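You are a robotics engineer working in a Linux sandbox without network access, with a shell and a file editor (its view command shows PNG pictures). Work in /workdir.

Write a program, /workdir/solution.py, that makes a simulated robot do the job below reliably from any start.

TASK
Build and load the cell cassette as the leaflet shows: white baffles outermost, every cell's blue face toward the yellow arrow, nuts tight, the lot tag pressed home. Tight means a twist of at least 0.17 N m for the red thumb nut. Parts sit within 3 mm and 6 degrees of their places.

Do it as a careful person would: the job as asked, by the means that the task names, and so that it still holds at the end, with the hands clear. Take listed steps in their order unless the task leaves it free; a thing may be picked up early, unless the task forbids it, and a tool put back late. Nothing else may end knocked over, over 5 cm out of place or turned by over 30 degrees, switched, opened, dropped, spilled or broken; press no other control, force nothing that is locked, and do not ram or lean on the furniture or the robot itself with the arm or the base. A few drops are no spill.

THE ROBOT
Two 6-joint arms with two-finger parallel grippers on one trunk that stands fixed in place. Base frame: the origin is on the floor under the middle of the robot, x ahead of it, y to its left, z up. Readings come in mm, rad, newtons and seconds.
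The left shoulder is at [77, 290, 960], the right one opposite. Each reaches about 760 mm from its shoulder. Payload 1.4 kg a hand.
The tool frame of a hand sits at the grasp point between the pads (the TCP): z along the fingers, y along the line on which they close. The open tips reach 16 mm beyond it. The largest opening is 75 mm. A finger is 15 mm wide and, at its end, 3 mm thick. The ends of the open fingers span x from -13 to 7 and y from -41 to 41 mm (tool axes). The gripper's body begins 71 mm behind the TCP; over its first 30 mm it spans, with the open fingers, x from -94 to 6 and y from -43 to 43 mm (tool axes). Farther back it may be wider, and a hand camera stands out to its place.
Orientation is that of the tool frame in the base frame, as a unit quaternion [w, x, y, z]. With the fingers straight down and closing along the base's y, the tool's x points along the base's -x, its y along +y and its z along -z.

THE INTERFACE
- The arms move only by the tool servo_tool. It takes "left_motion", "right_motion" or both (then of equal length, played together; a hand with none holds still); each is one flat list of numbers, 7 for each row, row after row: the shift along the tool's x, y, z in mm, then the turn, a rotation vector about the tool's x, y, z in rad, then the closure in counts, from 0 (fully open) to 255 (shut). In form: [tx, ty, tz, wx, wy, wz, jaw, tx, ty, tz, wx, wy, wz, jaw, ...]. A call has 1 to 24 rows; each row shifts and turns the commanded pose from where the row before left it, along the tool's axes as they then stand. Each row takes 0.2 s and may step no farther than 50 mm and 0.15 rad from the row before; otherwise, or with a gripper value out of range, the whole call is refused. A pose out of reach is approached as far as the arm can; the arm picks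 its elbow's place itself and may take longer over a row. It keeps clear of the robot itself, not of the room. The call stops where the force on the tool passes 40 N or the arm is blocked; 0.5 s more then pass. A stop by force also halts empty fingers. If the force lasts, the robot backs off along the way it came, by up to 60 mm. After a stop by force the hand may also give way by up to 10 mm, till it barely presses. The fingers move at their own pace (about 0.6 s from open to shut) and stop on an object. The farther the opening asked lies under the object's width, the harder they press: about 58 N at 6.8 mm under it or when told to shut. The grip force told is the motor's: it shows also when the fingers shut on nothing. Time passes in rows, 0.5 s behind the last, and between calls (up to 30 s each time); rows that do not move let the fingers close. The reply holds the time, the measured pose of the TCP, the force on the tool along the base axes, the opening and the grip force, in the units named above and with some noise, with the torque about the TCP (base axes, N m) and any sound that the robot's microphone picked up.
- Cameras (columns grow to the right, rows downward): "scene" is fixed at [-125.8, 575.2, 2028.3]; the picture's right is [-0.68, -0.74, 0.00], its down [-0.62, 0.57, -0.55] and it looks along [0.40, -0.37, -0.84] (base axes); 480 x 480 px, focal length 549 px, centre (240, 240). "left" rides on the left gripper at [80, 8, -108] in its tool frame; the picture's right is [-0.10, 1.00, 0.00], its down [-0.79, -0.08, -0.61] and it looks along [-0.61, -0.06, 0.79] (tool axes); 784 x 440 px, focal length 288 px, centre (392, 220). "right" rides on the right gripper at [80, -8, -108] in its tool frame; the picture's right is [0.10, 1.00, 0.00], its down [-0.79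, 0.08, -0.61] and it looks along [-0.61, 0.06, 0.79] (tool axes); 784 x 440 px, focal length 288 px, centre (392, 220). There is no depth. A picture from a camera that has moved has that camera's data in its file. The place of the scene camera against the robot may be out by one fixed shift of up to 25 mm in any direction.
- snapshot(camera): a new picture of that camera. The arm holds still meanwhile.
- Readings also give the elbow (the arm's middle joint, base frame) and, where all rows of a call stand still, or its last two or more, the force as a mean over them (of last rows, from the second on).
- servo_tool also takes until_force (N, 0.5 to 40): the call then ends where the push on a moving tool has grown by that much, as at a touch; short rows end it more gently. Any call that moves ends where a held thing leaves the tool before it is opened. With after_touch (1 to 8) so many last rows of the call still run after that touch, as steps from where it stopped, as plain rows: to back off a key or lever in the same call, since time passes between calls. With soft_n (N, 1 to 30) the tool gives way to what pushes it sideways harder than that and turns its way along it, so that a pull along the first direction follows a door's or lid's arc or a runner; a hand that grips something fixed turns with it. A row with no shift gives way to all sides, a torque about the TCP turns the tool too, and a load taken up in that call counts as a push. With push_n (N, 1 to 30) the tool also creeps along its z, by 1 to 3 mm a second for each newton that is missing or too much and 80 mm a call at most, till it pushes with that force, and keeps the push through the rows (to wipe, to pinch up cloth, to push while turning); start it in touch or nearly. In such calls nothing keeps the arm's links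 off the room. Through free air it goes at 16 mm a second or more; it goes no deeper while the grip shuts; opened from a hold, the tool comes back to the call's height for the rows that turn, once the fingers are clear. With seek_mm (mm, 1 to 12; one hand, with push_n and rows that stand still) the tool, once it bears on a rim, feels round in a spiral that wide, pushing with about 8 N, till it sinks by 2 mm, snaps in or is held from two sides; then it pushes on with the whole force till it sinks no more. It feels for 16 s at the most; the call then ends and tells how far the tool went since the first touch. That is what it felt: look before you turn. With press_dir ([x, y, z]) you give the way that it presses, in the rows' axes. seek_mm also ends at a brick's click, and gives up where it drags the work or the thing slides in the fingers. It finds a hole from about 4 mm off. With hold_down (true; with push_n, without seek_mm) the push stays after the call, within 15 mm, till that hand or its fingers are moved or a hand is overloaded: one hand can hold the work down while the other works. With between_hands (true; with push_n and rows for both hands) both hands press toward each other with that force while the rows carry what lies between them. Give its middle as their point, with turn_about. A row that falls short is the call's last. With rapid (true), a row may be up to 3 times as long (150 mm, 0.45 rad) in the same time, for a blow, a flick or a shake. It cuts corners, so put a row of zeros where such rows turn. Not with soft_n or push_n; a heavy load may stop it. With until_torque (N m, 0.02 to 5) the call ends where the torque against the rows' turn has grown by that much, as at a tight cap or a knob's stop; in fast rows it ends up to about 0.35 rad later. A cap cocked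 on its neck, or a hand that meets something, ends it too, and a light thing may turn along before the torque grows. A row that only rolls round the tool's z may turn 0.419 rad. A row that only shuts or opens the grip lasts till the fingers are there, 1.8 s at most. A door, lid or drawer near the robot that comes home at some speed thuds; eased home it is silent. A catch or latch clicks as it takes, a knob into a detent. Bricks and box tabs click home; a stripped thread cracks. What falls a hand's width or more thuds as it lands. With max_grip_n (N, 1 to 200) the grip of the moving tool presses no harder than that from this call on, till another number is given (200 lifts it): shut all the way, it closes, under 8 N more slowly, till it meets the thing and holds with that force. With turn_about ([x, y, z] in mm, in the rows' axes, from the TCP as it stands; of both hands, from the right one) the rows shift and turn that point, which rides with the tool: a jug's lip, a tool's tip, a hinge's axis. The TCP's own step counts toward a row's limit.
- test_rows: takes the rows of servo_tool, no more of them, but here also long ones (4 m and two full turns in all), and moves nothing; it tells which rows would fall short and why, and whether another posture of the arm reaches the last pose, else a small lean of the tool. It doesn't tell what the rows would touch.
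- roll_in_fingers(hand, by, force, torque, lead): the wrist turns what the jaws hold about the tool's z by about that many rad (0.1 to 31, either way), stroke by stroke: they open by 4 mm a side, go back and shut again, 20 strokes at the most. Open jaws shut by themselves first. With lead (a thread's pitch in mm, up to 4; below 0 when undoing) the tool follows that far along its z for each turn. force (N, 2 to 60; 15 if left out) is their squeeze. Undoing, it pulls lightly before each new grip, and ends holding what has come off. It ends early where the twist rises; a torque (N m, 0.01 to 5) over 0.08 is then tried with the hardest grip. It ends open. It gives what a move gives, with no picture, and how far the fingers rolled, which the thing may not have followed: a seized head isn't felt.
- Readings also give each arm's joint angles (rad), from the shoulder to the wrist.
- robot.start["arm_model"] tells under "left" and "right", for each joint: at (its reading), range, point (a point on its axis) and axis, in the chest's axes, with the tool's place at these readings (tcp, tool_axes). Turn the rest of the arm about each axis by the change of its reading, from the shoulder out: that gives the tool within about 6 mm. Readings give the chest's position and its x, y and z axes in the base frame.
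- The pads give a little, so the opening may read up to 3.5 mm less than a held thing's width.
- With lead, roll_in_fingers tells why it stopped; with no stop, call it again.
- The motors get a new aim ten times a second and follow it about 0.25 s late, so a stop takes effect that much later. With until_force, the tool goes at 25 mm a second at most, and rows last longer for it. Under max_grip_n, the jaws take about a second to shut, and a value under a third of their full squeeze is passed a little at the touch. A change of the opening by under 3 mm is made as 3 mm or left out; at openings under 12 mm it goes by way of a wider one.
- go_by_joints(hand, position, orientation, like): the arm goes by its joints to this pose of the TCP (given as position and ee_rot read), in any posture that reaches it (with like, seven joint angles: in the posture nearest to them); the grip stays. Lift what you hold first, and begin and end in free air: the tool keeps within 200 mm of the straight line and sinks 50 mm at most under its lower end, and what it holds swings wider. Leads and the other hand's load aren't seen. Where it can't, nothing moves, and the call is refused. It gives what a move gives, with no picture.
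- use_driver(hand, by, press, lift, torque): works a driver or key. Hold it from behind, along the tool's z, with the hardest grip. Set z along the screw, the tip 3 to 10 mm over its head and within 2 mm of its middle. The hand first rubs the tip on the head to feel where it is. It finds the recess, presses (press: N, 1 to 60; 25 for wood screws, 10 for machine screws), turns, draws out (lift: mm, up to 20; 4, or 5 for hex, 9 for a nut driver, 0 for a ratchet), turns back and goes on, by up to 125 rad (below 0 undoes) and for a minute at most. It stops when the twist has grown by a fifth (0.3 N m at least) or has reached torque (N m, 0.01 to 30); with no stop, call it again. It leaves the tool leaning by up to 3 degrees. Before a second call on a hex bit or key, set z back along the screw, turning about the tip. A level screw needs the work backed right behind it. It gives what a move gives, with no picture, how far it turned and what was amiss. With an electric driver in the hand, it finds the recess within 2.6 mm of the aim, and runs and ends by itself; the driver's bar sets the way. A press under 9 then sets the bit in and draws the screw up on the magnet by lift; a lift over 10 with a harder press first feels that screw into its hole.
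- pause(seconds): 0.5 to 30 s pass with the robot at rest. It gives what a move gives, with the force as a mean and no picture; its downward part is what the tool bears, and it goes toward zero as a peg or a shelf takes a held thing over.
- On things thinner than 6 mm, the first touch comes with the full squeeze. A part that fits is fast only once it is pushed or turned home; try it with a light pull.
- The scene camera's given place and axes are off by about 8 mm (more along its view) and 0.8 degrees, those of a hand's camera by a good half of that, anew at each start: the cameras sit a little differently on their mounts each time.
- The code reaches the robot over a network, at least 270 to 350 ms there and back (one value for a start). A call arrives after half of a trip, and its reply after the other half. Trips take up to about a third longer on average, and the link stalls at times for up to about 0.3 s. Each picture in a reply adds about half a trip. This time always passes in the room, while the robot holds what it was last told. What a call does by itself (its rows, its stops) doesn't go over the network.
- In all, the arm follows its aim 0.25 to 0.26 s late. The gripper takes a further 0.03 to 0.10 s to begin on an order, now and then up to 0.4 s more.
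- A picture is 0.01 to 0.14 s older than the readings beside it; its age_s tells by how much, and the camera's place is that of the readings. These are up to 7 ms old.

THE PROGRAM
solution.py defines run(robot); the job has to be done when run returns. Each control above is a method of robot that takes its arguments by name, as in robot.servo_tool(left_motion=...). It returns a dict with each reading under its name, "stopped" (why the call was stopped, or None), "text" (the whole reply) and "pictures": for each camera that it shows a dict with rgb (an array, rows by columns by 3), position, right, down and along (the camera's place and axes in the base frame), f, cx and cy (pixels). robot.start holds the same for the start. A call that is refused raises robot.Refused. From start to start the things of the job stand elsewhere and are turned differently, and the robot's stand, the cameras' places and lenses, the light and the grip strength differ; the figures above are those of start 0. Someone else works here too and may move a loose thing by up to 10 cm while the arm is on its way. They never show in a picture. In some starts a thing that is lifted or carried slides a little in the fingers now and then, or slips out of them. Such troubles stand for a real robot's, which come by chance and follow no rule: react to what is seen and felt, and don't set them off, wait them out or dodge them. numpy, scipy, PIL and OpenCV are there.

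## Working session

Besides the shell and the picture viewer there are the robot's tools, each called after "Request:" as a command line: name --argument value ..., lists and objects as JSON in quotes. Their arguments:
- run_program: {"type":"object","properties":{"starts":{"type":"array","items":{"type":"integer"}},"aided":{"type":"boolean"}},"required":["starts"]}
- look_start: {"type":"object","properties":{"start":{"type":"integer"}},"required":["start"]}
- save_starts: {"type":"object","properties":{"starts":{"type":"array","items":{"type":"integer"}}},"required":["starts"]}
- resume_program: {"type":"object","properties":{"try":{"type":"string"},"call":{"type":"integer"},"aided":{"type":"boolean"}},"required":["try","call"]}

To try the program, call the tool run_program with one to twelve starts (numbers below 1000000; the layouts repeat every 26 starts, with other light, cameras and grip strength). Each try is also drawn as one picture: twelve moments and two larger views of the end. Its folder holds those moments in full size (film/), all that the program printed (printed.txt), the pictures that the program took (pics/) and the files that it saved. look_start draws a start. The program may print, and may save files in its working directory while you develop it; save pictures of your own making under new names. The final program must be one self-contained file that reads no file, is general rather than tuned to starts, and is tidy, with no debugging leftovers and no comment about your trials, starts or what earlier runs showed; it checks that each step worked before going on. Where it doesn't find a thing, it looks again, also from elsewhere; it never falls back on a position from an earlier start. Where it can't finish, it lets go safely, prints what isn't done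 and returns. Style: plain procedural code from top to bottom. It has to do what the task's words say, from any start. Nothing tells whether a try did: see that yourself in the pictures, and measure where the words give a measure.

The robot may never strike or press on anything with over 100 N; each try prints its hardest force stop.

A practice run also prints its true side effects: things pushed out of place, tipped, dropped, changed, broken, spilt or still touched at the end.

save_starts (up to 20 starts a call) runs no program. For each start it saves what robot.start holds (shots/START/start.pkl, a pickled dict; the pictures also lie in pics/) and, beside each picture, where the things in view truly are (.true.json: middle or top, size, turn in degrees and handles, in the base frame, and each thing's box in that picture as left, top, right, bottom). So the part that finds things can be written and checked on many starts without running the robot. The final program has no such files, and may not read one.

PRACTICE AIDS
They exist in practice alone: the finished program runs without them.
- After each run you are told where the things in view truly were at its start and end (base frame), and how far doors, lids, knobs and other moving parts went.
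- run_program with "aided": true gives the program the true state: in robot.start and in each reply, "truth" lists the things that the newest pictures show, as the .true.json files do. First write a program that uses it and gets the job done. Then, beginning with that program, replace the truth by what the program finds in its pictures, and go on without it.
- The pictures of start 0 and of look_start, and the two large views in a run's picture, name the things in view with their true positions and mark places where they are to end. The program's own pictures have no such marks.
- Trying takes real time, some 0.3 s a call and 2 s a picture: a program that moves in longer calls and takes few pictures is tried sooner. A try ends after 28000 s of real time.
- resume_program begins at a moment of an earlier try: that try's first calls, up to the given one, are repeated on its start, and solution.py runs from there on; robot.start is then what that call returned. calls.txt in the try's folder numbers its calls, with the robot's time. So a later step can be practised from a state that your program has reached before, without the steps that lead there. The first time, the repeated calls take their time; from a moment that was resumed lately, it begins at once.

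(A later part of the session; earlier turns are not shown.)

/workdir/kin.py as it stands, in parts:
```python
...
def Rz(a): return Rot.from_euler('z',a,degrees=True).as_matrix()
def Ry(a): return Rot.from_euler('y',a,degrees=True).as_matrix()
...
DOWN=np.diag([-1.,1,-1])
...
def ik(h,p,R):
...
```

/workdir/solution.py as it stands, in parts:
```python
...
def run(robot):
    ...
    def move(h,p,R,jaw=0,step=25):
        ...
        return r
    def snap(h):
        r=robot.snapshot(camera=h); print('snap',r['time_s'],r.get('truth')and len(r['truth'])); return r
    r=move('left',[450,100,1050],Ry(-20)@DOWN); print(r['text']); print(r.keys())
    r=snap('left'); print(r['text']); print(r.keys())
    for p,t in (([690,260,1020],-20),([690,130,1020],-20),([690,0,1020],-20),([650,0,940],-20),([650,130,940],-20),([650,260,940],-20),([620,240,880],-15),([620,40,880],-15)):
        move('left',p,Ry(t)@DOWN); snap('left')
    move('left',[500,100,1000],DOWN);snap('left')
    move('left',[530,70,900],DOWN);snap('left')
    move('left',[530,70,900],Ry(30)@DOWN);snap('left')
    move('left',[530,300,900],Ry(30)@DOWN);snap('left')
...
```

```bash
cd /workdir && python3 - <<'EOF'
from kin import *
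np.set_printoptions(precision=2,suppress=True,linewidth=150)
for p,t in (([680,280,1000],-40),([680,180,1000],-40),([660,80,1000],-45),([640,30,940],-40),([650,130,940],-35),([650,260,940],-35),([620,240,870],-20),([610,80,880],-30),([450,100,950],0),([480,70,900],0),([400,70,900],30),([400,300,900],30),([400,400,900],30)):
    print(p,t,ik('left',p,Ry(t)@DOWN))
EOF
```

```text
[680, 280, 1000] -40 (array([0.04, 1.09, 0.  , 0.24, 1.12, 1.59, 0.03]), np.float64(541.9764225239334))
[680, 180, 1000] -40 (array([0.22, 1.1 , 0.  , 0.24, 1.12, 1.71, 0.17]), np.float64(554.0107676235097))
[660, 80, 1000] -45 (array([0.4 , 1.11, 0.  , 0.24, 1.05, 1.85, 0.29]), np.float64(545.7593610862369))
[640, 30, 940] -40 (array([0.49, 1.21, 0.  , 0.24, 1.06, 1.88, 0.39]), np.float64(546.2507179050068))
[650, 130, 940] -35 (array([0.31, 1.18, 0.  , 0.24, 1.13, 1.75, 0.26]), np.float64(536.1002594743475))
[650, 260, 940] -35 (array([0.08, 1.03, 0.  , 0.51, 0.99, 1.61, 0.06]), np.float64(511.43864677462767))
[620, 240, 870] -20 (array([0.11, 1.28, 0.  , 0.24, 1.28, 1.61, 0.1 ]), np.float64(524.7560790449025))
[610, 80, 880] -30 (array([0.41, 1.27, 0.  , 0.24, 1.14, 1.77, 0.36]), np.float64(518.7725591785952))
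[450, 100, 950] 0 (array([0.43, 0.99, 0.  , 0.48, 1.67, 1.57, 0.43]), np.float64(512.5226301333663))
[480, 70, 900] 0 (array([0.46, 1.22, 0.  , 0.24, 1.68, 1.57, 0.46]), np.float64(529.5177359394771))
[400, 70, 900] 30 (array([0.46, 1.33, 0.  , 0.24, 2.04, 1.35, 0.41]), np.float64(544.5857822128929))
[400, 300, 900] 30 (array([-0.  ,  1.03,  0.  ,  0.82,  1.81,  1.57, -0.  ]), np.float64(494.6015131669552))
[400, 400, 900] 30 (array([-0.21,  1.11,  0.  ,  0.67,  1.88,  1.68, -0.19]), np.float64(504.44583740646755))
```

```bash
cd /workdir && python3 - <<'EOF'
from kin import *
np.set_printoptions(precision=2,suppress=True,linewidth=150)
def Rt(az,t): return Rz(az)@Ry(t)@DOWN
for p,az,t in (([640,280,1000],0,-45),([640,160,1000],-10,-45),([620,50,1000],-20,-50),([610,20,930],-20,-45),([630,130,930],-10,-40),([640,260,930],0,-35),([600,240,870],0,-25),([590,70,880],-15,-30),([450,150,900],-10,-15),([450,50,880],-20,-10),([350,300,860],0,-5),([400,400,860],0,-5),([500,400,860],0,-10)):
    print(p,t,ik('left',p,Rt(az,t)))
EOF
python3 - <<'EOF'
s=open('/workdir/solution.py').read()
i=s.index("    def snap")
s=s[:i]+'''    def snap(h):
        r=robot.snapshot(camera=h); return r
    def Rt(az,t): return Rz(az)@Ry(t)@DOWN
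    move('left',[450,200,1000],Rt(0,-25))
    for p,az,t in (([640,280,1000],0,-45),([640,160,1000],-10,-45),([620,50,1000],-20,-50),([610,20,930],-20,-45),([630,130,930],-10,-40),([640,260,930],0,-35),([600,240,880],0,-25),([590,70,890],-15,-30),([450,150,900],-10,-15),([450,50,880],-20,-10),([350,300,860],0,-5),([400,400,860],0,-5),([500,400,860],0,-10)):
        move('left',p,Rt(az,t)); r=snap('left')
    print(r['text']); print(r.keys())
    snap('scene')
'''
open('/workdir/solution.py','w').write(s)
EOF
```

```text
[640, 280, 1000] -45 (array([0.04, 0.71, 0.  , 0.93, 0.71, 1.6 , 0.03]), np.float64(485.665226566453))
[640, 160, 1000] -45 (array([0.25, 0.82, 0.  , 0.74, 0.79, 1.62, 0.05]), np.float64(500.07667037286586))
[620, 50, 1000] -50 (array([0.43, 0.8 , 0.  , 0.83, 0.64, 1.64, 0.05]), np.float64(493.7817368382565))
[610, 20, 930] -45 (array([0.49, 0.9 , 0.  , 0.88, 0.58, 1.67, 0.1 ]), np.float64(490.2717142598412))
[630, 130, 930] -40 (array([0.31, 0.88, 0.  , 0.88, 0.69, 1.66, 0.1 ]), np.float64(490.12200351031333))
[640, 260, 930] -35 (array([0.08, 0.92, 0.  , 0.77, 0.85, 1.61, 0.06]), np.float64(498.3583251684391))
[600, 240, 870] -25 (array([0.12, 0.92, 0.  , 0.94, 0.84, 1.62, 0.11]), np.float64(484.6781865527818))
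[590, 70, 880] -30 (array([0.42, 1.02, 0.  , 0.75, 0.86, 1.65, 0.14]), np.float64(499.73785940064596))
[450, 150, 900] -15 (array([0.37, 0.52, 0.  , 1.48, 0.89, 1.62, 0.19]), np.float64(420.6744731534357))
[450, 50, 880] -10 (array([0.56, 0.82, 0.  , 1.05, 1.1 , 1.61, 0.21]), np.float64(474.1862316356079))
[350, 300, 860] -5 (array([-0.  ,  0.26,  0.  ,  2.02,  0.78,  1.57, -0.  ]), np.float64(326.03080346766245))
[400, 400, 860] -5 (array([-0.26,  0.48,  0.  ,  1.7 ,  0.88,  1.55, -0.26]), np.float64(384.11662068310574))
[500, 400, 860] -10 (array([-0.22,  0.77,  0.  ,  1.21,  0.98,  1.53, -0.21]), np.float64(456.20385371029965))
```

Request:
run_program --starts '[0]' --aided true

```text
start 0: the program ran to its end; ended at 37 s after 28 calls; force stops 0; side effects: none; picture: runs/005_start0/film.png
truly, at the start (base frame, mm): cassette base middle [483.0, 70.0, 790.0], turned -96.0 degrees; end plate middle [465.0, 427.0, 781.0], turned -92.0 degrees; side comb middle [423.0, 285.0, 747.0], turned 8.0 degrees; end plate middle [463.0, 373.0, 781.0], turned -92.0 degrees; side comb middle [532.0, 502.0, 747.0], turned -168.0 degrees; baffle plate middle [587.0, -232.0, 780.0], turned -89.0 degrees; half-cut solar cell middle [433.0, -236.0, 780.0], turned -89.0 degrees; half-cut solar cell middle [455.0, -235.0, 780.0], turned -89.0 degrees; half-cut solar cell middle [477.0, -235.0, 780.0], turned -89.0 degrees; half-cut solar cell middle [499.0, -234.0, 780.0], turned -89.0 degrees; half-cut solar cell middle [521.0, -234.0, 780.0], turned -89.0 degrees; half-cut solar cell middle [543.0, -233.0, 780.0], turned -89.0 degrees; half-cut solar cell middle [565.0, -233.0, 780.0], turned -89.0 degrees; baffle plate middle [609.0, -232.0,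 780.0], turned -89.0 degrees; locking bar middle [285.0, -7.0, 745.0], turned -87.0 degrees; red thumb nut middle [323.0, -318.0, 747.0], turned -87.0 degrees
truly, at the end (base frame, mm): cassette base middle [483.0, 70.0, 790.0], turned -96.0 degrees; end plate middle [465.0, 427.0, 781.0], turned -92.0 degrees; side comb middle [423.0, 285.0, 747.0], turned 8.0 degrees; end plate middle [463.0, 373.0, 781.0], turned -92.0 degrees; side comb middle [532.0, 502.0, 747.0], turned -168.0 degrees; baffle plate middle [587.0, -232.0, 780.0], turned -89.0 degrees; half-cut solar cell middle [433.0, -236.0, 780.0], turned -89.0 degrees; half-cut solar cell middle [455.0, -235.0, 780.0], turned -89.0 degrees; half-cut solar cell middle [477.0, -235.0, 780.0], turned -89.0 degrees; half-cut solar cell middle [499.0, -234.0, 780.0], turned -89.0 degrees; half-cut solar cell middle [521.0, -234.0, 780.0], turned -89.0 degrees; half-cut solar cell middle [543.0, -233.0, 780.0], turned -89.0 degrees; half-cut solar cell middle [565.0, -233.0, 780.0], turned -89.0 degrees; baffle plate middle [609.0, -232.0, 780.0], turned -89.0 degrees; locking bar middle [285.0, -7.0, 745.0], turned -87.0 degrees; red thumb nut middle [323.0, -318.0, 747.0], turned -87.0 degrees
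left [ 450.  200. 1000.] err [-2.5 -2.5  2.9] [-0.3  0.2 -0.2] None 2.2 [0.276, 0.271, 0.0, 1.44, 1.011, 1.679, 0.251] [0.4, -0.6, 0.5] []
left [ 640.  280. 1000.] err [-2.4 -1.8  3.3] [-0.1 -0.2  0.2] None 4.9 [0.045, 0.7, 0.0, 0.946, 0.709, 1.604, 0.035] [-2.7, -1.0, -1.2] []
left [ 640.  160. 1000.] err [0.8 2.5 5.5] [-0.1 -0.7 -0.1] None 7.3 [0.243, 0.812, 0.0, 0.747, 0.785, 1.618, 0.047] [-0.7, 0.4, -0.1] []
left [ 620.   50. 1000.] err [ 0.3  2.1 -7. ] [0.2 1.  0.1] None 9.9 [0.429, 0.815, 0.0, 0.824, 0.649, 1.63, 0.054] [0.6, -0.3, -0.7] []
left [610.  20. 930.] err [0.7 2.4 8.4] [-0.2 -0.4 -0.2] None 12.1 [0.485, 0.892, 0.0, 0.867, 0.592, 1.665, 0.093] [-2.2, 1.7, -1.6] []
left [630. 130. 930.] err [-2.2 -2.9 -6. ] [ 0.4  0.3 -0.5] None 14.6 [0.312, 0.876, 0.0, 0.902, 0.675, 1.658, 0.096] [-4.3, 0.7, -1.5] []
left [640. 260. 930.] err [-0.2 -2.6  4.1] [-0.1 -0.6  0.1] None 17.2 [0.082, 0.904, 0.0, 0.782, 0.838, 1.616, 0.068] [-3.8, 0.1, -1.3] []
left [600. 240. 880.] err [-0.4  1.7 -4. ] [ 0.1  0.4 -0.1] None 19.2 [0.115, 0.927, 0.0, 0.908, 0.881, 1.62, 0.103] [2.8, -0.7, 0.5] []
left [590.  70. 890.] err [0.4 2.2 4.1] [-0.4 -0.6  0.1] None 22.1 [0.417, 1.002, 0.0, 0.724, 0.887, 1.648, 0.136] [-2.1, 0.3, -0.6] []
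left [450. 150. 900.] err [ 0.4 -0.5 -4. ] [ 0.6  0.2 -0.6] None 24.9 [0.372, 0.529, 0.0, 1.475, 0.887, 1.628, 0.178] [1.0, -1.5, 0.3] []
left [450.  50. 880.] err [2.  4.3 3.7] [ 0.1 -0.7 -0.1] None 27.3 [0.557, 0.803, 0.0, 1.07, 1.089, 1.614, 0.201] [-1.2, 1.4, -0.3] []
left [350. 300. 860.] err [ 0.1 -0.4 -1. ] [ 0.3  0.4 -0.1] None 31.1 [0.005, 0.265, 0.0, 2.009, 0.787, 1.578, 0.003] [0.5, -0.5, -0.2] []
left [400. 400. 860.] err [ 0.4 -0.8  1.9] [ 0.5 -0.3 -0.2] None 33.5 [-0.258, 0.468, 0.0, 1.709, 0.873, 1.555, -0.262] [-2.0, -0.2, -1.2] []
left [500. 400. 860.] err [-0.9  2.7  3.5] [ 0.6 -0.8  0. ] None 35.7 [-0.22, 0.752, 0.0, 1.237, 0.965, 1.541, -0.216] [-1.1, -0.1, -0.5] []
taken
dict_keys(['stopped', 'text', 'taken', 'truth', 'pictures'])
```

```bash
cd /workdir && ls runs/005_start0/pics; cat > mont.py <<'EOF'
import sys
from PIL import Image, ImageDraw
def mont(files,out,cols=2,scale=1.0,rot=0):
    ims=[]
    for f in files:
        im=Image.open(f).convert('RGB')
        if rot: im=im.rotate(rot)
        if scale!=1: im=im.resize((int(im.width*scale),int(im.height*scale)),Image.LANCZOS)
        ImageDraw.Draw(im).text((3,3),f.split('/')[-1],fill=(255,255,0)); ims.append(im)
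    w=max(i.width for i in ims);h=max(i.height for i in ims)
    W=Image.new('RGB',(w*cols,h*((len(ims)+cols-1)//cols)))
    for j,im in enumerate(ims): W.paste(im,((j%cols)*w,(j//cols)*h))
    W.save(out)
if __name__=='__main__':
    mont(sys.argv[5:],sys.argv[1],int(sys.argv[2]),float(sys.argv[3]),int(sys.argv[4]))
EOF
python3 mont.py v/m.png 2 1 180 runs/005_start0/pics/0{03,05,07,09,11,13,15,17}_left.png
```

```text
000_left.json
000_left.png
000_right.json
000_right.png
000_scene.json
000_scene.png
003_left.json
003_left.png
006_left.json
006_left.png
008_left.json
008_left.png
011_left.json
011_left.png
013_left.json
013_left.png
016_left.json
016_left.png
018_left.json
018_left.png
020_left.json
020_left.png
023_left.json
023_left.png
025_left.json
025_left.png
028_left.json
028_left.png
031_left.json
031_left.png
033_left.json
033_left.png
034_scene.json
034_scene.pngTraceback (most recent call last):
  File "/workdir/mont.py", line 15, in <module>
    mont(sys.argv[5:],sys.argv[1],int(sys.argv[2]),float(sys.argv[3]),int(sys.argv[4]))
    ~~~~^^^^^^^^^^^^^^^^^^^^^^^^^^^^^^^^^^^^^^^^^^^^^^^^^^^^^^^^^^^^^^^^^^^^^^^^^^^^^^^
  File "/workdir/mont.py", line 6, in mont
    im=Image.open(f).convert('RGB')
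       ~~~~~~~~~~^^^
    fp = builtins.open(filename, "rb")
FileNotFoundError: [Errno 2] No such file or directory: 'runs/005_start0/pics/005_left.png'
```

View /workdir/v/m.png

```text
The path /workdir/v/m.png does not exist. Please provide a valid path.
```

```bash
cd /workdir && python3 mont.py v/m.png 2 1 180 runs/005_start0/pics/0{03,06,08,11,13,16,18,20}_left.png
```

```text
(no output)
```

View /workdir/v/m.png

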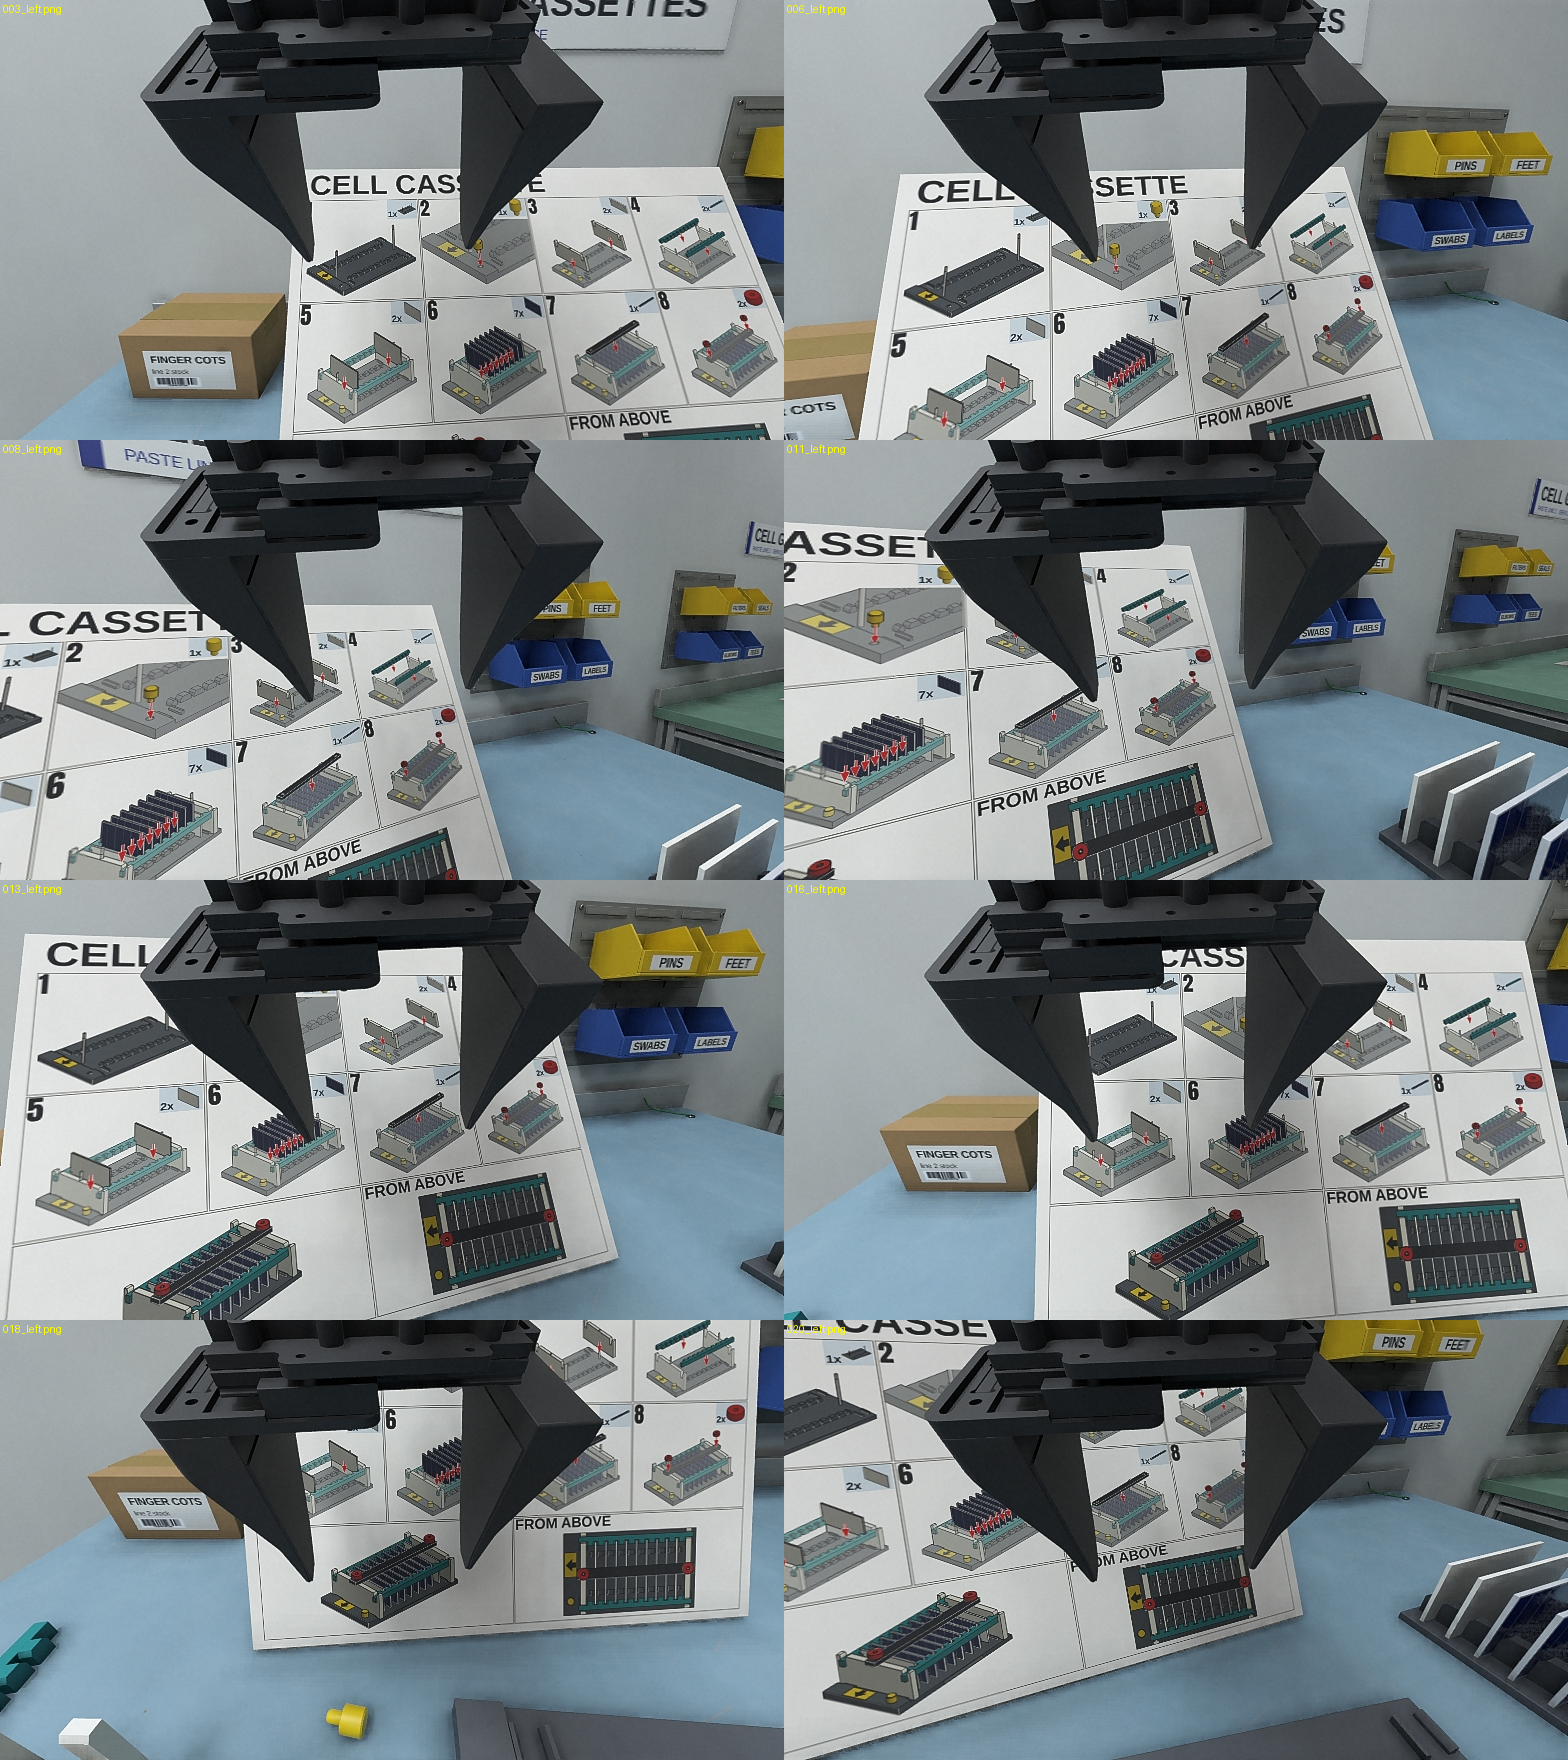

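```bash
cd /workdir && python3 mont.py v/m.png 2 1 180 runs/005_start0/pics/0{23,25,28,31,33}_left.png; python3 -c "
from PIL import Image
a=Image.open('runs/005_start0/pics/018_left.png').rotate(180).crop((300,180,720,320)).resize((1680,560),Image.LANCZOS)
b=Image.open('runs/005_start0/pics/020_left.png').rotate(180).crop((20,220,520,410)).resize((1680,638),Image.LANCZOS)
W=Image.new('RGB',(1680,1200));W.paste(a,(0,0));W.paste(b,(0,560));W.save('v/m2.png')"
```

```text
(no output)
```

View /workdir/v/m.png

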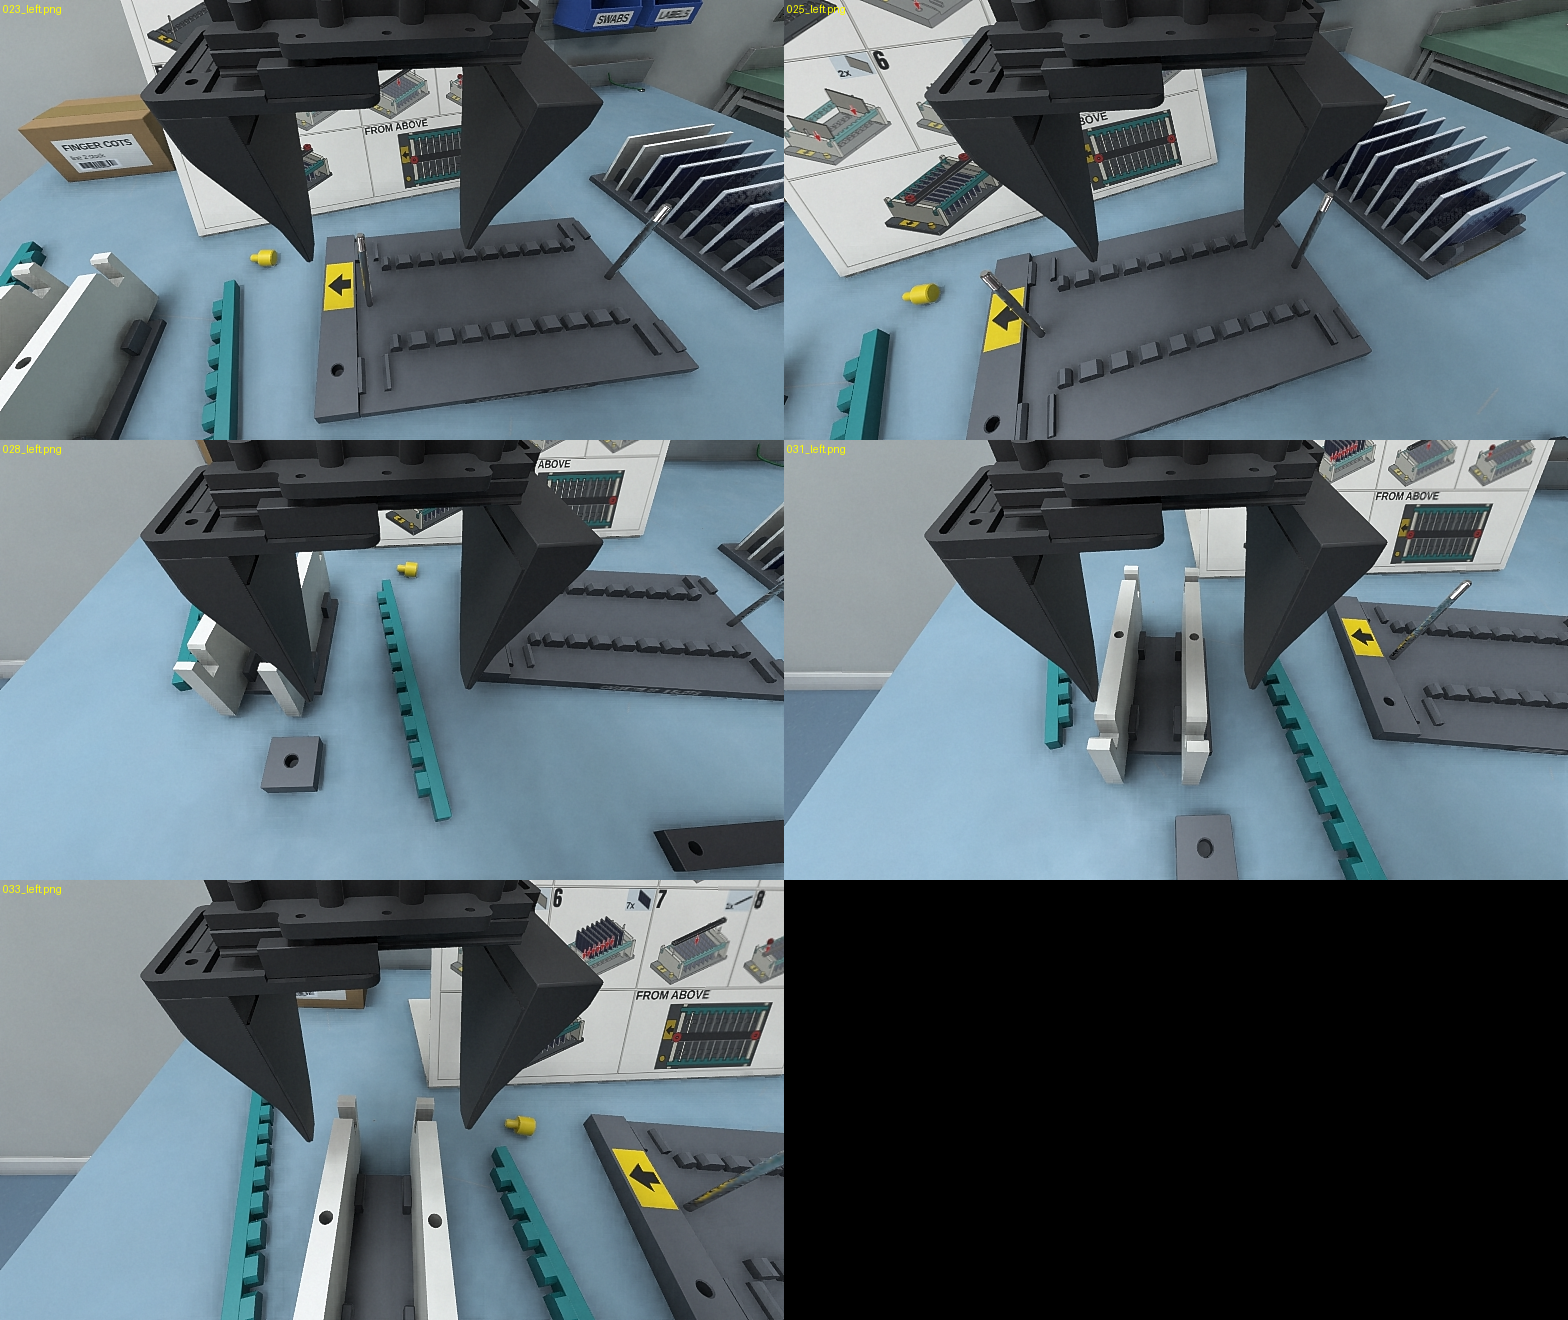

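View /workdir/v/m2.png

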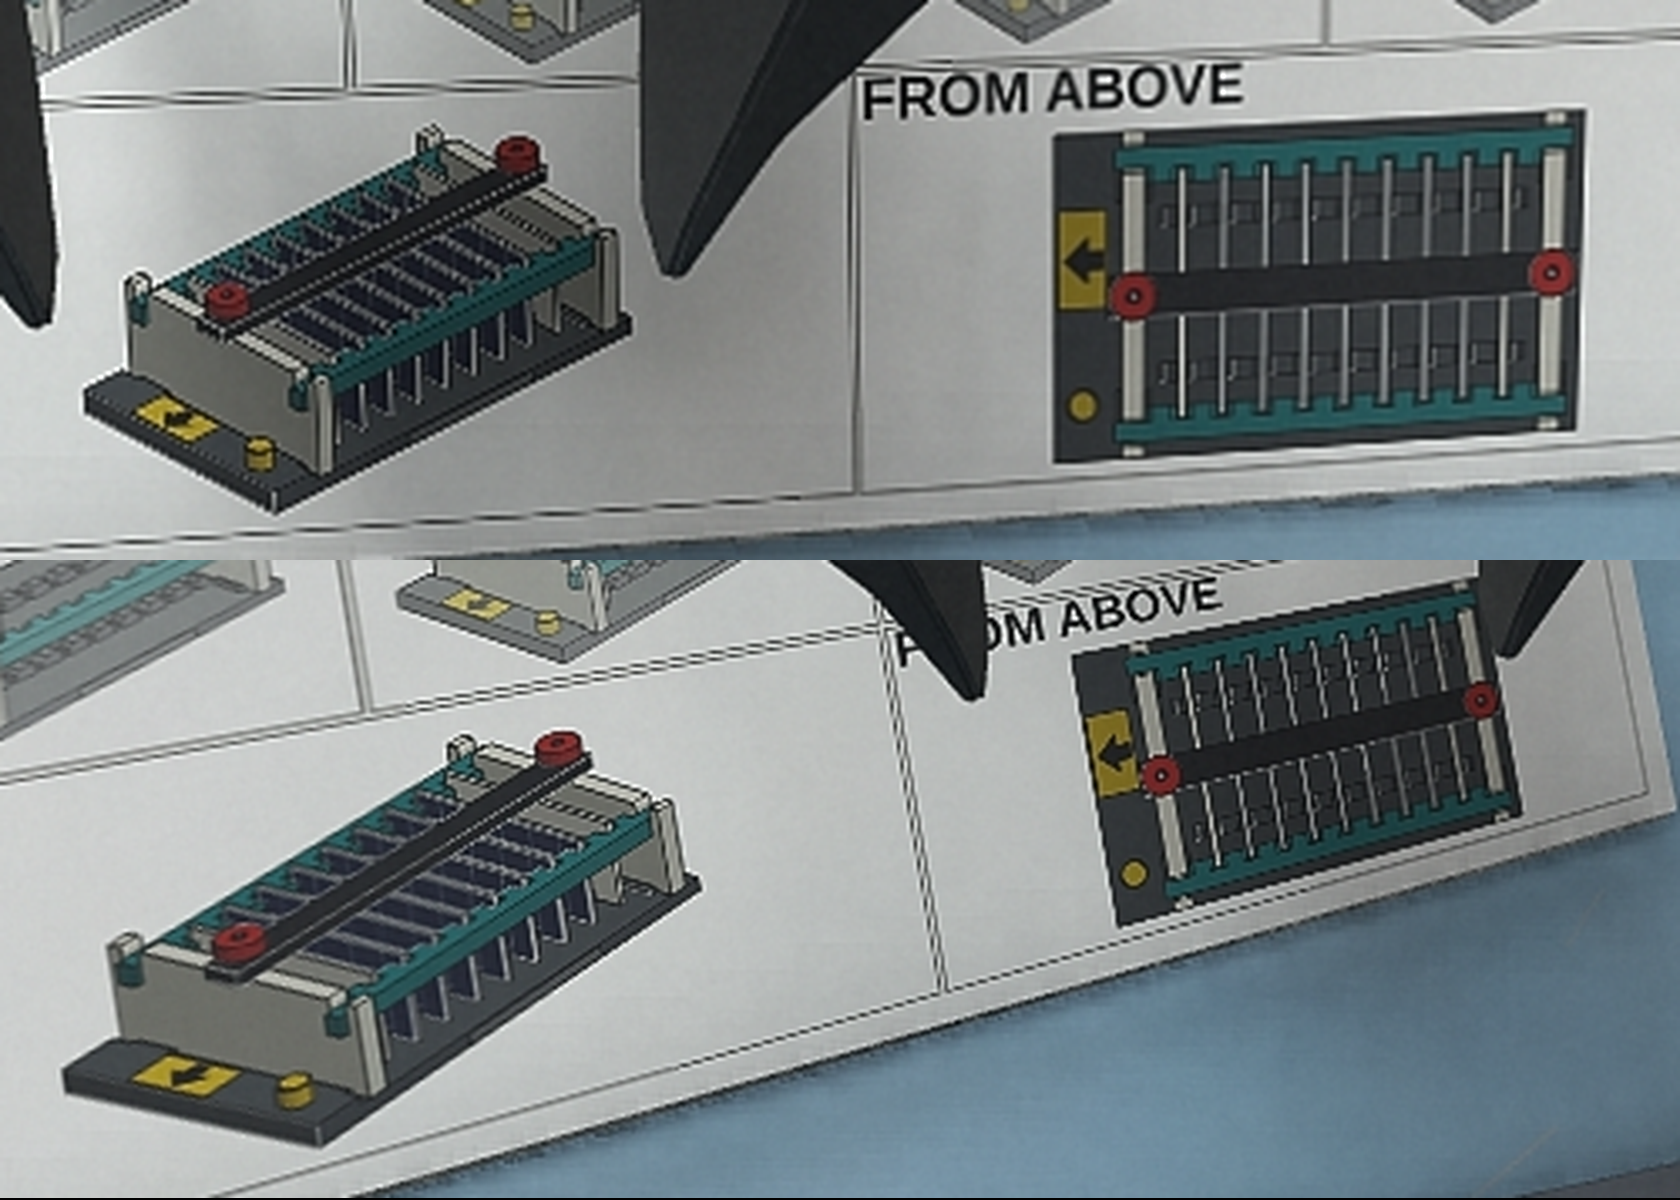

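```bash
mkdir -p /workdir/exp && cd /workdir
cat > exp/base.py <<'EOF'
import numpy as np, pickle, time
from scipy.spatial.transform import Rotation as Rot
np.set_printoptions(precision=3,suppress=True,linewidth=170)
def q2R(q): return Rot.from_quat([q[1],q[2],q[3],q[0]]).as_matrix()
def Rz(a): return Rot.from_euler('z',a,degrees=True).as_matrix()
def Ry(a): return Rot.from_euler('y',a,degrees=True).as_matrix()
def Rx(a): return Rot.from_euler('x',a,degrees=True).as_matrix()
DOWN=np.diag([-1.,1,-1])
def Rt(az,t): return Rz(az)@Ry(t)@DOWN
L1=264.;L2=np.hypot(245,60);A2=np.arctan2(60,245)
def ik(h,p,R):
    s=1 if h=='left' else -1
    W=np.asarray(p,float)-44*R[:,0]-166.3*R[:,2]-[60,300*s,960]
    az=np.arctan2(W[1],W[0]); e=np.array([np.cos(az),np.sin(az),0]); n=np.array([-e[1],e[0],0])
    z=R[:,2]; side=np.arcsin(z@n); pitch=np.arctan2(-(z@e),-z[2])
    d=-np.sin(pitch)*e-np.cos(pitch)*np.array([0,0,1.])
    P=W-74*d; r=P@e-20; hh=P[2]; D=np.hypot(r,hh)
    b=np.arccos(np.clip((D*D-L1*L1-L2*L2)/(2*L1*L2),-1,1))
    q2=np.arctan2(r,hh)-np.arctan2(L2*np.sin(b),L1+L2*np.cos(b))
    q4=b+A2; q5=pitch+np.pi-q2-q4
    x0=np.cross(n,d); y0=np.cross(z,x0)
    roll=np.arctan2(R[:,0]@y0,R[:,0]@x0)
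    return np.array([-s*az,q2,q4,q5,np.pi/2+side*s,-s*roll]),D
def fk(h,q):
    s=1 if h=='left' else -1
    d=np.degrees
    R=Rz(d(-s*q[0])); p=np.array([60,300*s,960.])+R@[20,0,0]
    R=R@Ry(d(q[1])); p=p+R@[0,0,264]
    R=R@Ry(d(q[2])-90); p=p+R@[245,0,60]
    R=R@Ry(d(q[3])-90); p=p+R@[0,0,-74]
    R=R@Rx(s*(d(q[4])-90))@Rz(s*d(q[5]))@DOWN
    return p+R@[44,0,166.3],R
def joints(r,h): return np.array(r[h+'_joint angles'])[[0,1,3,4,5,6]]
class X:
    def __init__(s,robot):
        s.robot=robot; s.r=robot.start; s.log=[]; s.shots=[]
        s.cmd={h:(np.array(robot.start[h+'_position']),q2R(robot.start[h+'_ee_rot'])) for h in('left','right')}
        s.jaw={'left':0,'right':0}
    def move(s,h,p,R,jaw=None,step=30,hold=0,quiet=False,**kw):
        if jaw is not None: s.jaw[h]=jaw
        jaw=s.jaw[h]
        p0,R0=s.cmd[h]; p=np.array(p,float)
        rv=Rot.from_matrix(R0.T@R).as_rotvec()
        n=max(1,int(np.ceil(max(np.linalg.norm(p-p0)/step,np.linalg.norm(rv)/0.12))))
        rows=[];Rc=R0
        for i in range(n):
            rows.append(list(Rc.T@(p-p0)/n)+list(rv/n)+[jaw]); Rc=Rc@Rot.from_rotvec(rv/n).as_matrix()
        rows+=[[0]*6+[jaw]]*hold
        for k in range(0,len(rows),24):
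            r=s.robot.servo_tool(**{h+'_motion':[float(x) for row in rows[k:k+24] for x in row]},**kw)
            if r['stopped']: break
        s.cmd[h]=(p,R); s.r=r
        e=np.array(r[h+'_position'])-p; er=np.degrees(Rot.from_matrix(q2R(r[h+'_ee_rot'])@R.T).as_rotvec())
        if not quiet: print(h[0],p.round(0),'err',e.round(1),er.round(1),r['stopped'],r['time_s'],'F',r[h+'_ft_force'],'w',r[h+'_grip_width'],r[h+'_gripper_force'])
        s.log.append((h,p,R,{k:v for k,v in r.items() if k not in('pictures',)}))
        if r['stopped']: s.cmd[h]=(np.array(r[h+'_position']),q2R(r[h+'_ee_rot']))
        return r
    def snap(s,h):
        r=s.robot.snapshot(camera=h); pic=dict(r['pictures'][h]); 
        pic['cam']=h; pic['read']={k:v for k,v in s.r.items() if k not in('pictures','arm_model')}; pic['truth']=r.get('truth')
        s.shots.append(pic); return pic
    def save(s):
        pickle.dump((s.log,s.shots),open('log.pkl','wb'))
EOF
cat > exp/e1.py <<'EOF'
def run(robot):
    x=X(robot); h='left'
    t0=time.time()
    q0=ik(h,[450,150,900],Rt(-10,-20))[0]
    print(fk(h,q0))
    x.move(h,*fk(h,q0))
    for j in range(6):
        print('joint',j)
        for d in (0.06,0.04,0.03,0.02,0.01,0,-0.005,-0.01,-0.015,-0.02,-0.015,-0.01,-0.005,0,0.005,0.01,0.015,0.02,0.025,0.03,0):
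            q=q0.copy(); q[j]+=d
            r=x.move(h,*fk(h,q),quiet=True)
            qq=ik(h,r[h+'_position'],q2R(r[h+'_ee_rot']))[0]
            print('%6.1f'%(d*1000),((joints(r,h)-q0)*1000).round(0),((qq-q0)*1000).round(1),r[h+'_ft_force'],r['time_s'])
    for i in range(3):
        r=robot.pause(seconds=2); print(((joints(r,h)-q0)*1000).round(0),r[h+'_position'],r[h+'_ft_force'])
    print('real',time.time()-t0)
    x.save()
EOF
cat exp/base.py exp/e1.py > solution.py; python3 -c "
exec(open('exp/base.py').read())
for h in('left','right'):
  q=np.array([.3,.8,1,.9,1.2,.5]);print(ik(h,*fk(h,q)))"
```

```text
(array([0.3, 0.8, 1. , 0.9, 1.2, 0.5]), np.float64(479.4500047823722))
(array([0.3, 0.8, 1. , 0.9, 1.2, 0.5]), np.float64(479.4500047823722))
```

Request:
run_program --starts '[0]'

```text
start 0: the program ran to its end; ended at 147 s after 130 calls; force stops 0; side effects: none; picture: runs/006_start0/film.png
truly, at the start (base frame, mm): cassette base middle [483.0, 70.0, 790.0], turned -96.0 degrees; end plate middle [465.0, 427.0, 781.0], turned -92.0 degrees; side comb middle [423.0, 285.0, 747.0], turned 8.0 degrees; end plate middle [463.0, 373.0, 781.0], turned -92.0 degrees; side comb middle [532.0, 502.0, 747.0], turned -168.0 degrees; baffle plate middle [587.0, -232.0, 780.0], turned -89.0 degrees; half-cut solar cell middle [433.0, -236.0, 780.0], turned -89.0 degrees; half-cut solar cell middle [455.0, -235.0, 780.0], turned -89.0 degrees; half-cut solar cell middle [477.0, -235.0, 780.0], turned -89.0 degrees; half-cut solar cell middle [499.0, -234.0, 780.0], turned -89.0 degrees; half-cut solar cell middle [521.0, -234.0, 780.0], turned -89.0 degrees; half-cut solar cell middle [543.0, -233.0, 780.0], turned -89.0 degrees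; half-cut solar cell middle [565.0, -233.0, 780.0], turned -89.0 degrees; baffle plate middle [609.0, -232.0, 780.0], turned -89.0 degrees; locking bar middle [285.0, -7.0, 745.0], turned -87.0 degrees; red thumb nut middle [323.0, -318.0, 747.0], turned -87.0 degrees
truly, at the end (base frame, mm): cassette base middle [483.0, 70.0, 790.0], turned -96.0 degrees; end plate middle [465.0, 427.0, 781.0], turned -92.0 degrees; side comb middle [423.0, 285.0, 747.0], turned 8.0 degrees; end plate middle [463.0, 373.0, 781.0], turned -92.0 degrees; side comb middle [532.0, 502.0, 747.0], turned -168.0 degrees; baffle plate middle [587.0, -232.0, 780.0], turned -89.0 degrees; half-cut solar cell middle [433.0, -236.0, 780.0], turned -89.0 degrees; half-cut solar cell middle [455.0, -235.0, 780.0], turned -89.0 degrees; half-cut solar cell middle [477.0, -235.0, 780.0], turned -89.0 degrees; half-cut solar cell middle [499.0, -234.0, 780.0], turned -89.0 degrees; half-cut solar cell middle [521.0, -234.0, 780.0], turned -89.0 degrees; half-cut solar cell middle [543.0, -233.0, 780.0], turned -89.0 degrees; half-cut solar cell middle [565.0, -233.0, 780.0], turned -89.0 degrees; baffle plate middle [609.0, -232.0, 780.0], turned -89.0 degrees; locking bar middle [285.0, -7.0, 745.0], turned -87.0 degrees; red thumb nut middle [323.0, -318.0, 747.0], turned -87.0 degrees
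[-1.2  5.2  5.9 -0.6  7.1 -2.2] [0.8, -0.3, -0.1] 111.2
  20.0 [-1.  4.  8. -2.  7. -1.] [-1.9  4.7  6.3 -0.4  6.9 -2.9] [0.8, -0.4, -0.2] 112.2
  25.0 [-1.  4.  8. -0. 17. -1.] [-0.8  5.4  5.7  0.3 17.6 -1.5] [-0.3, 0.5, 0.0] 113.3
  30.0 [-3.  4.  8. -2. 17. -1.] [-3.   4.9  6.6 -0.7 15.  -3.3] [-0.3, 0.6, -0.6] 114.4
   0.0 [-3.  4.  8. -4.  3. -3.] [-2.6  4.   8.9 -4.8  5.6 -1.4] [-1.2, 0.5, -0.4] 115.5
joint 5
  60.0 [-3.  4.  8. -2.  2. 53.] [-2.4  2.8  9.7 -4.1  2.5 52.3] [-0.1, 0.0, -0.4] 116.6
  40.0 [-3.  4.  8. -2.  2. 42.] [-3.3  3.5  8.4 -4.   0.6 41.4] [-0.8, -0.2, -0.5] 117.9
  30.0 [-3.  4.  8. -4.  0. 32.] [-3.3  4.8  6.9 -3.4  0.7 31.2] [-0.4, -0.2, -0.7] 119.1
  20.0 [-3.  4.  6.  1.  0. 27.] [-3.1  2.8  6.6  0.6 -0.8 25.7] [0.9, -0.4, -0.6] 120.2
  10.0 [-1.  4.  6. -0.  2. 14.] [-1.2  2.7  7.  -0.9  2.2 14.8] [0.5, -0.7, -0.3] 121.3
   0.0 [-1.  4.  6.  1.  2.  4.] [-1.7  2.3  7.5 -1.4  0.1  2.5] [0.7, -0.3, 0.1] 122.4
  -5.0 [-1.  4.  6.  1.  2.  4.] [-1.7  2.3  7.5 -1.4  0.1  2.5] [0.5, 0.5, 0.2] 123.4
 -10.0 [-1.  4.  6. -2.  2. -8.] [-1.5  3.1  6.7 -3.2  0.6 -9.8] [1.3, -1.0, 0.5] 124.5
 -15.0 [-1.  4.  6. -2.  2. -8.] [-1.5  3.   6.4 -2.9  0.6 -9.8] [1.2, -1.1, 0.0] 125.6
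 -20.0 [-1.  4.  6. -2.  2. -8.] [-1.4  2.6  6.9 -3.   0.6 -9.7] [1.1, -0.6, -0.1] 126.7
 -15.0 [-1.  4.  6. -2.  2. -8.] [-1.4  2.6  6.9 -3.   0.6 -9.7] [1.0, -0.4, 0.0] 127.7
 -10.0 [-1.  4.  6. -2.  2. -8.] [-1.4  2.7  7.2 -3.4  0.6 -9.7] [-0.1, -0.6, 0.6] 128.8
  -5.0 [-1.  4.  6. -2.  2. -6.] [-1.4  2.7  7.3 -3.4  0.9 -7.8] [0.3, -0.4, 0.2] 129.9
   0.0 [ 0.  4.  6. -2.  2. -3.] [-0.3  3.   7.1 -3.1  1.9 -2.6] [1.0, -0.2, 0.4] 131.0
   5.0 [-1.  3.  6. -2.  2. -3.] [-1.1  2.8  7.  -2.8  2.  -1.4] [0.0, 0.3, -0.9] 132.0
  10.0 [-1.  3.  6. -2.  2. -0.] [-1.   2.9  6.8 -2.7  2.4  0.7] [0.7, -0.3, -0.8] 133.1
  15.0 [-1.  4.  6. -2.  2.  7.] [-1.5  2.4  8.1 -3.9  1.3  6.5] [0.3, -1.0, 0.2] 134.2
  20.0 [-1.  3.  6. -2.  2. 11.] [-0.4  2.9  6.9 -3.   2.3 11.4] [0.7, -0.2, 0.0] 135.2
  25.0 [-1.  3.  6. -2.  2. 16.] [-0.7  2.6  6.7 -2.9  1.  15.4] [-0.3, -0.3, -0.9] 136.3
  30.0 [-1.  3.  6. -2.  2. 18.] [-0.5  2.9  7.1 -3.6  1.4 17.5] [-0.4, 0.0, -0.1] 137.3
   0.0 [-3.  3.  6.  1.  0.  4.] [-1.4  3.3  5.2  2.4  1.8  4.5] [-1.1, 0.2, -1.2] 138.4
[-3.  3.  6.  1.  0.  4.] [448.3, 151.5, 897.3] [-1.0, -0.6, -0.9]
[-3.  3.  6.  1.  0.  4.] [448.5, 151.4, 897.5] [-0.2, 0.2, 0.5]
[-3.  3.  4.  1.  0.  4.] [448.8, 151.6, 897.6] [-0.1, 0.5, 0.9]
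real 68.67758631706238
```

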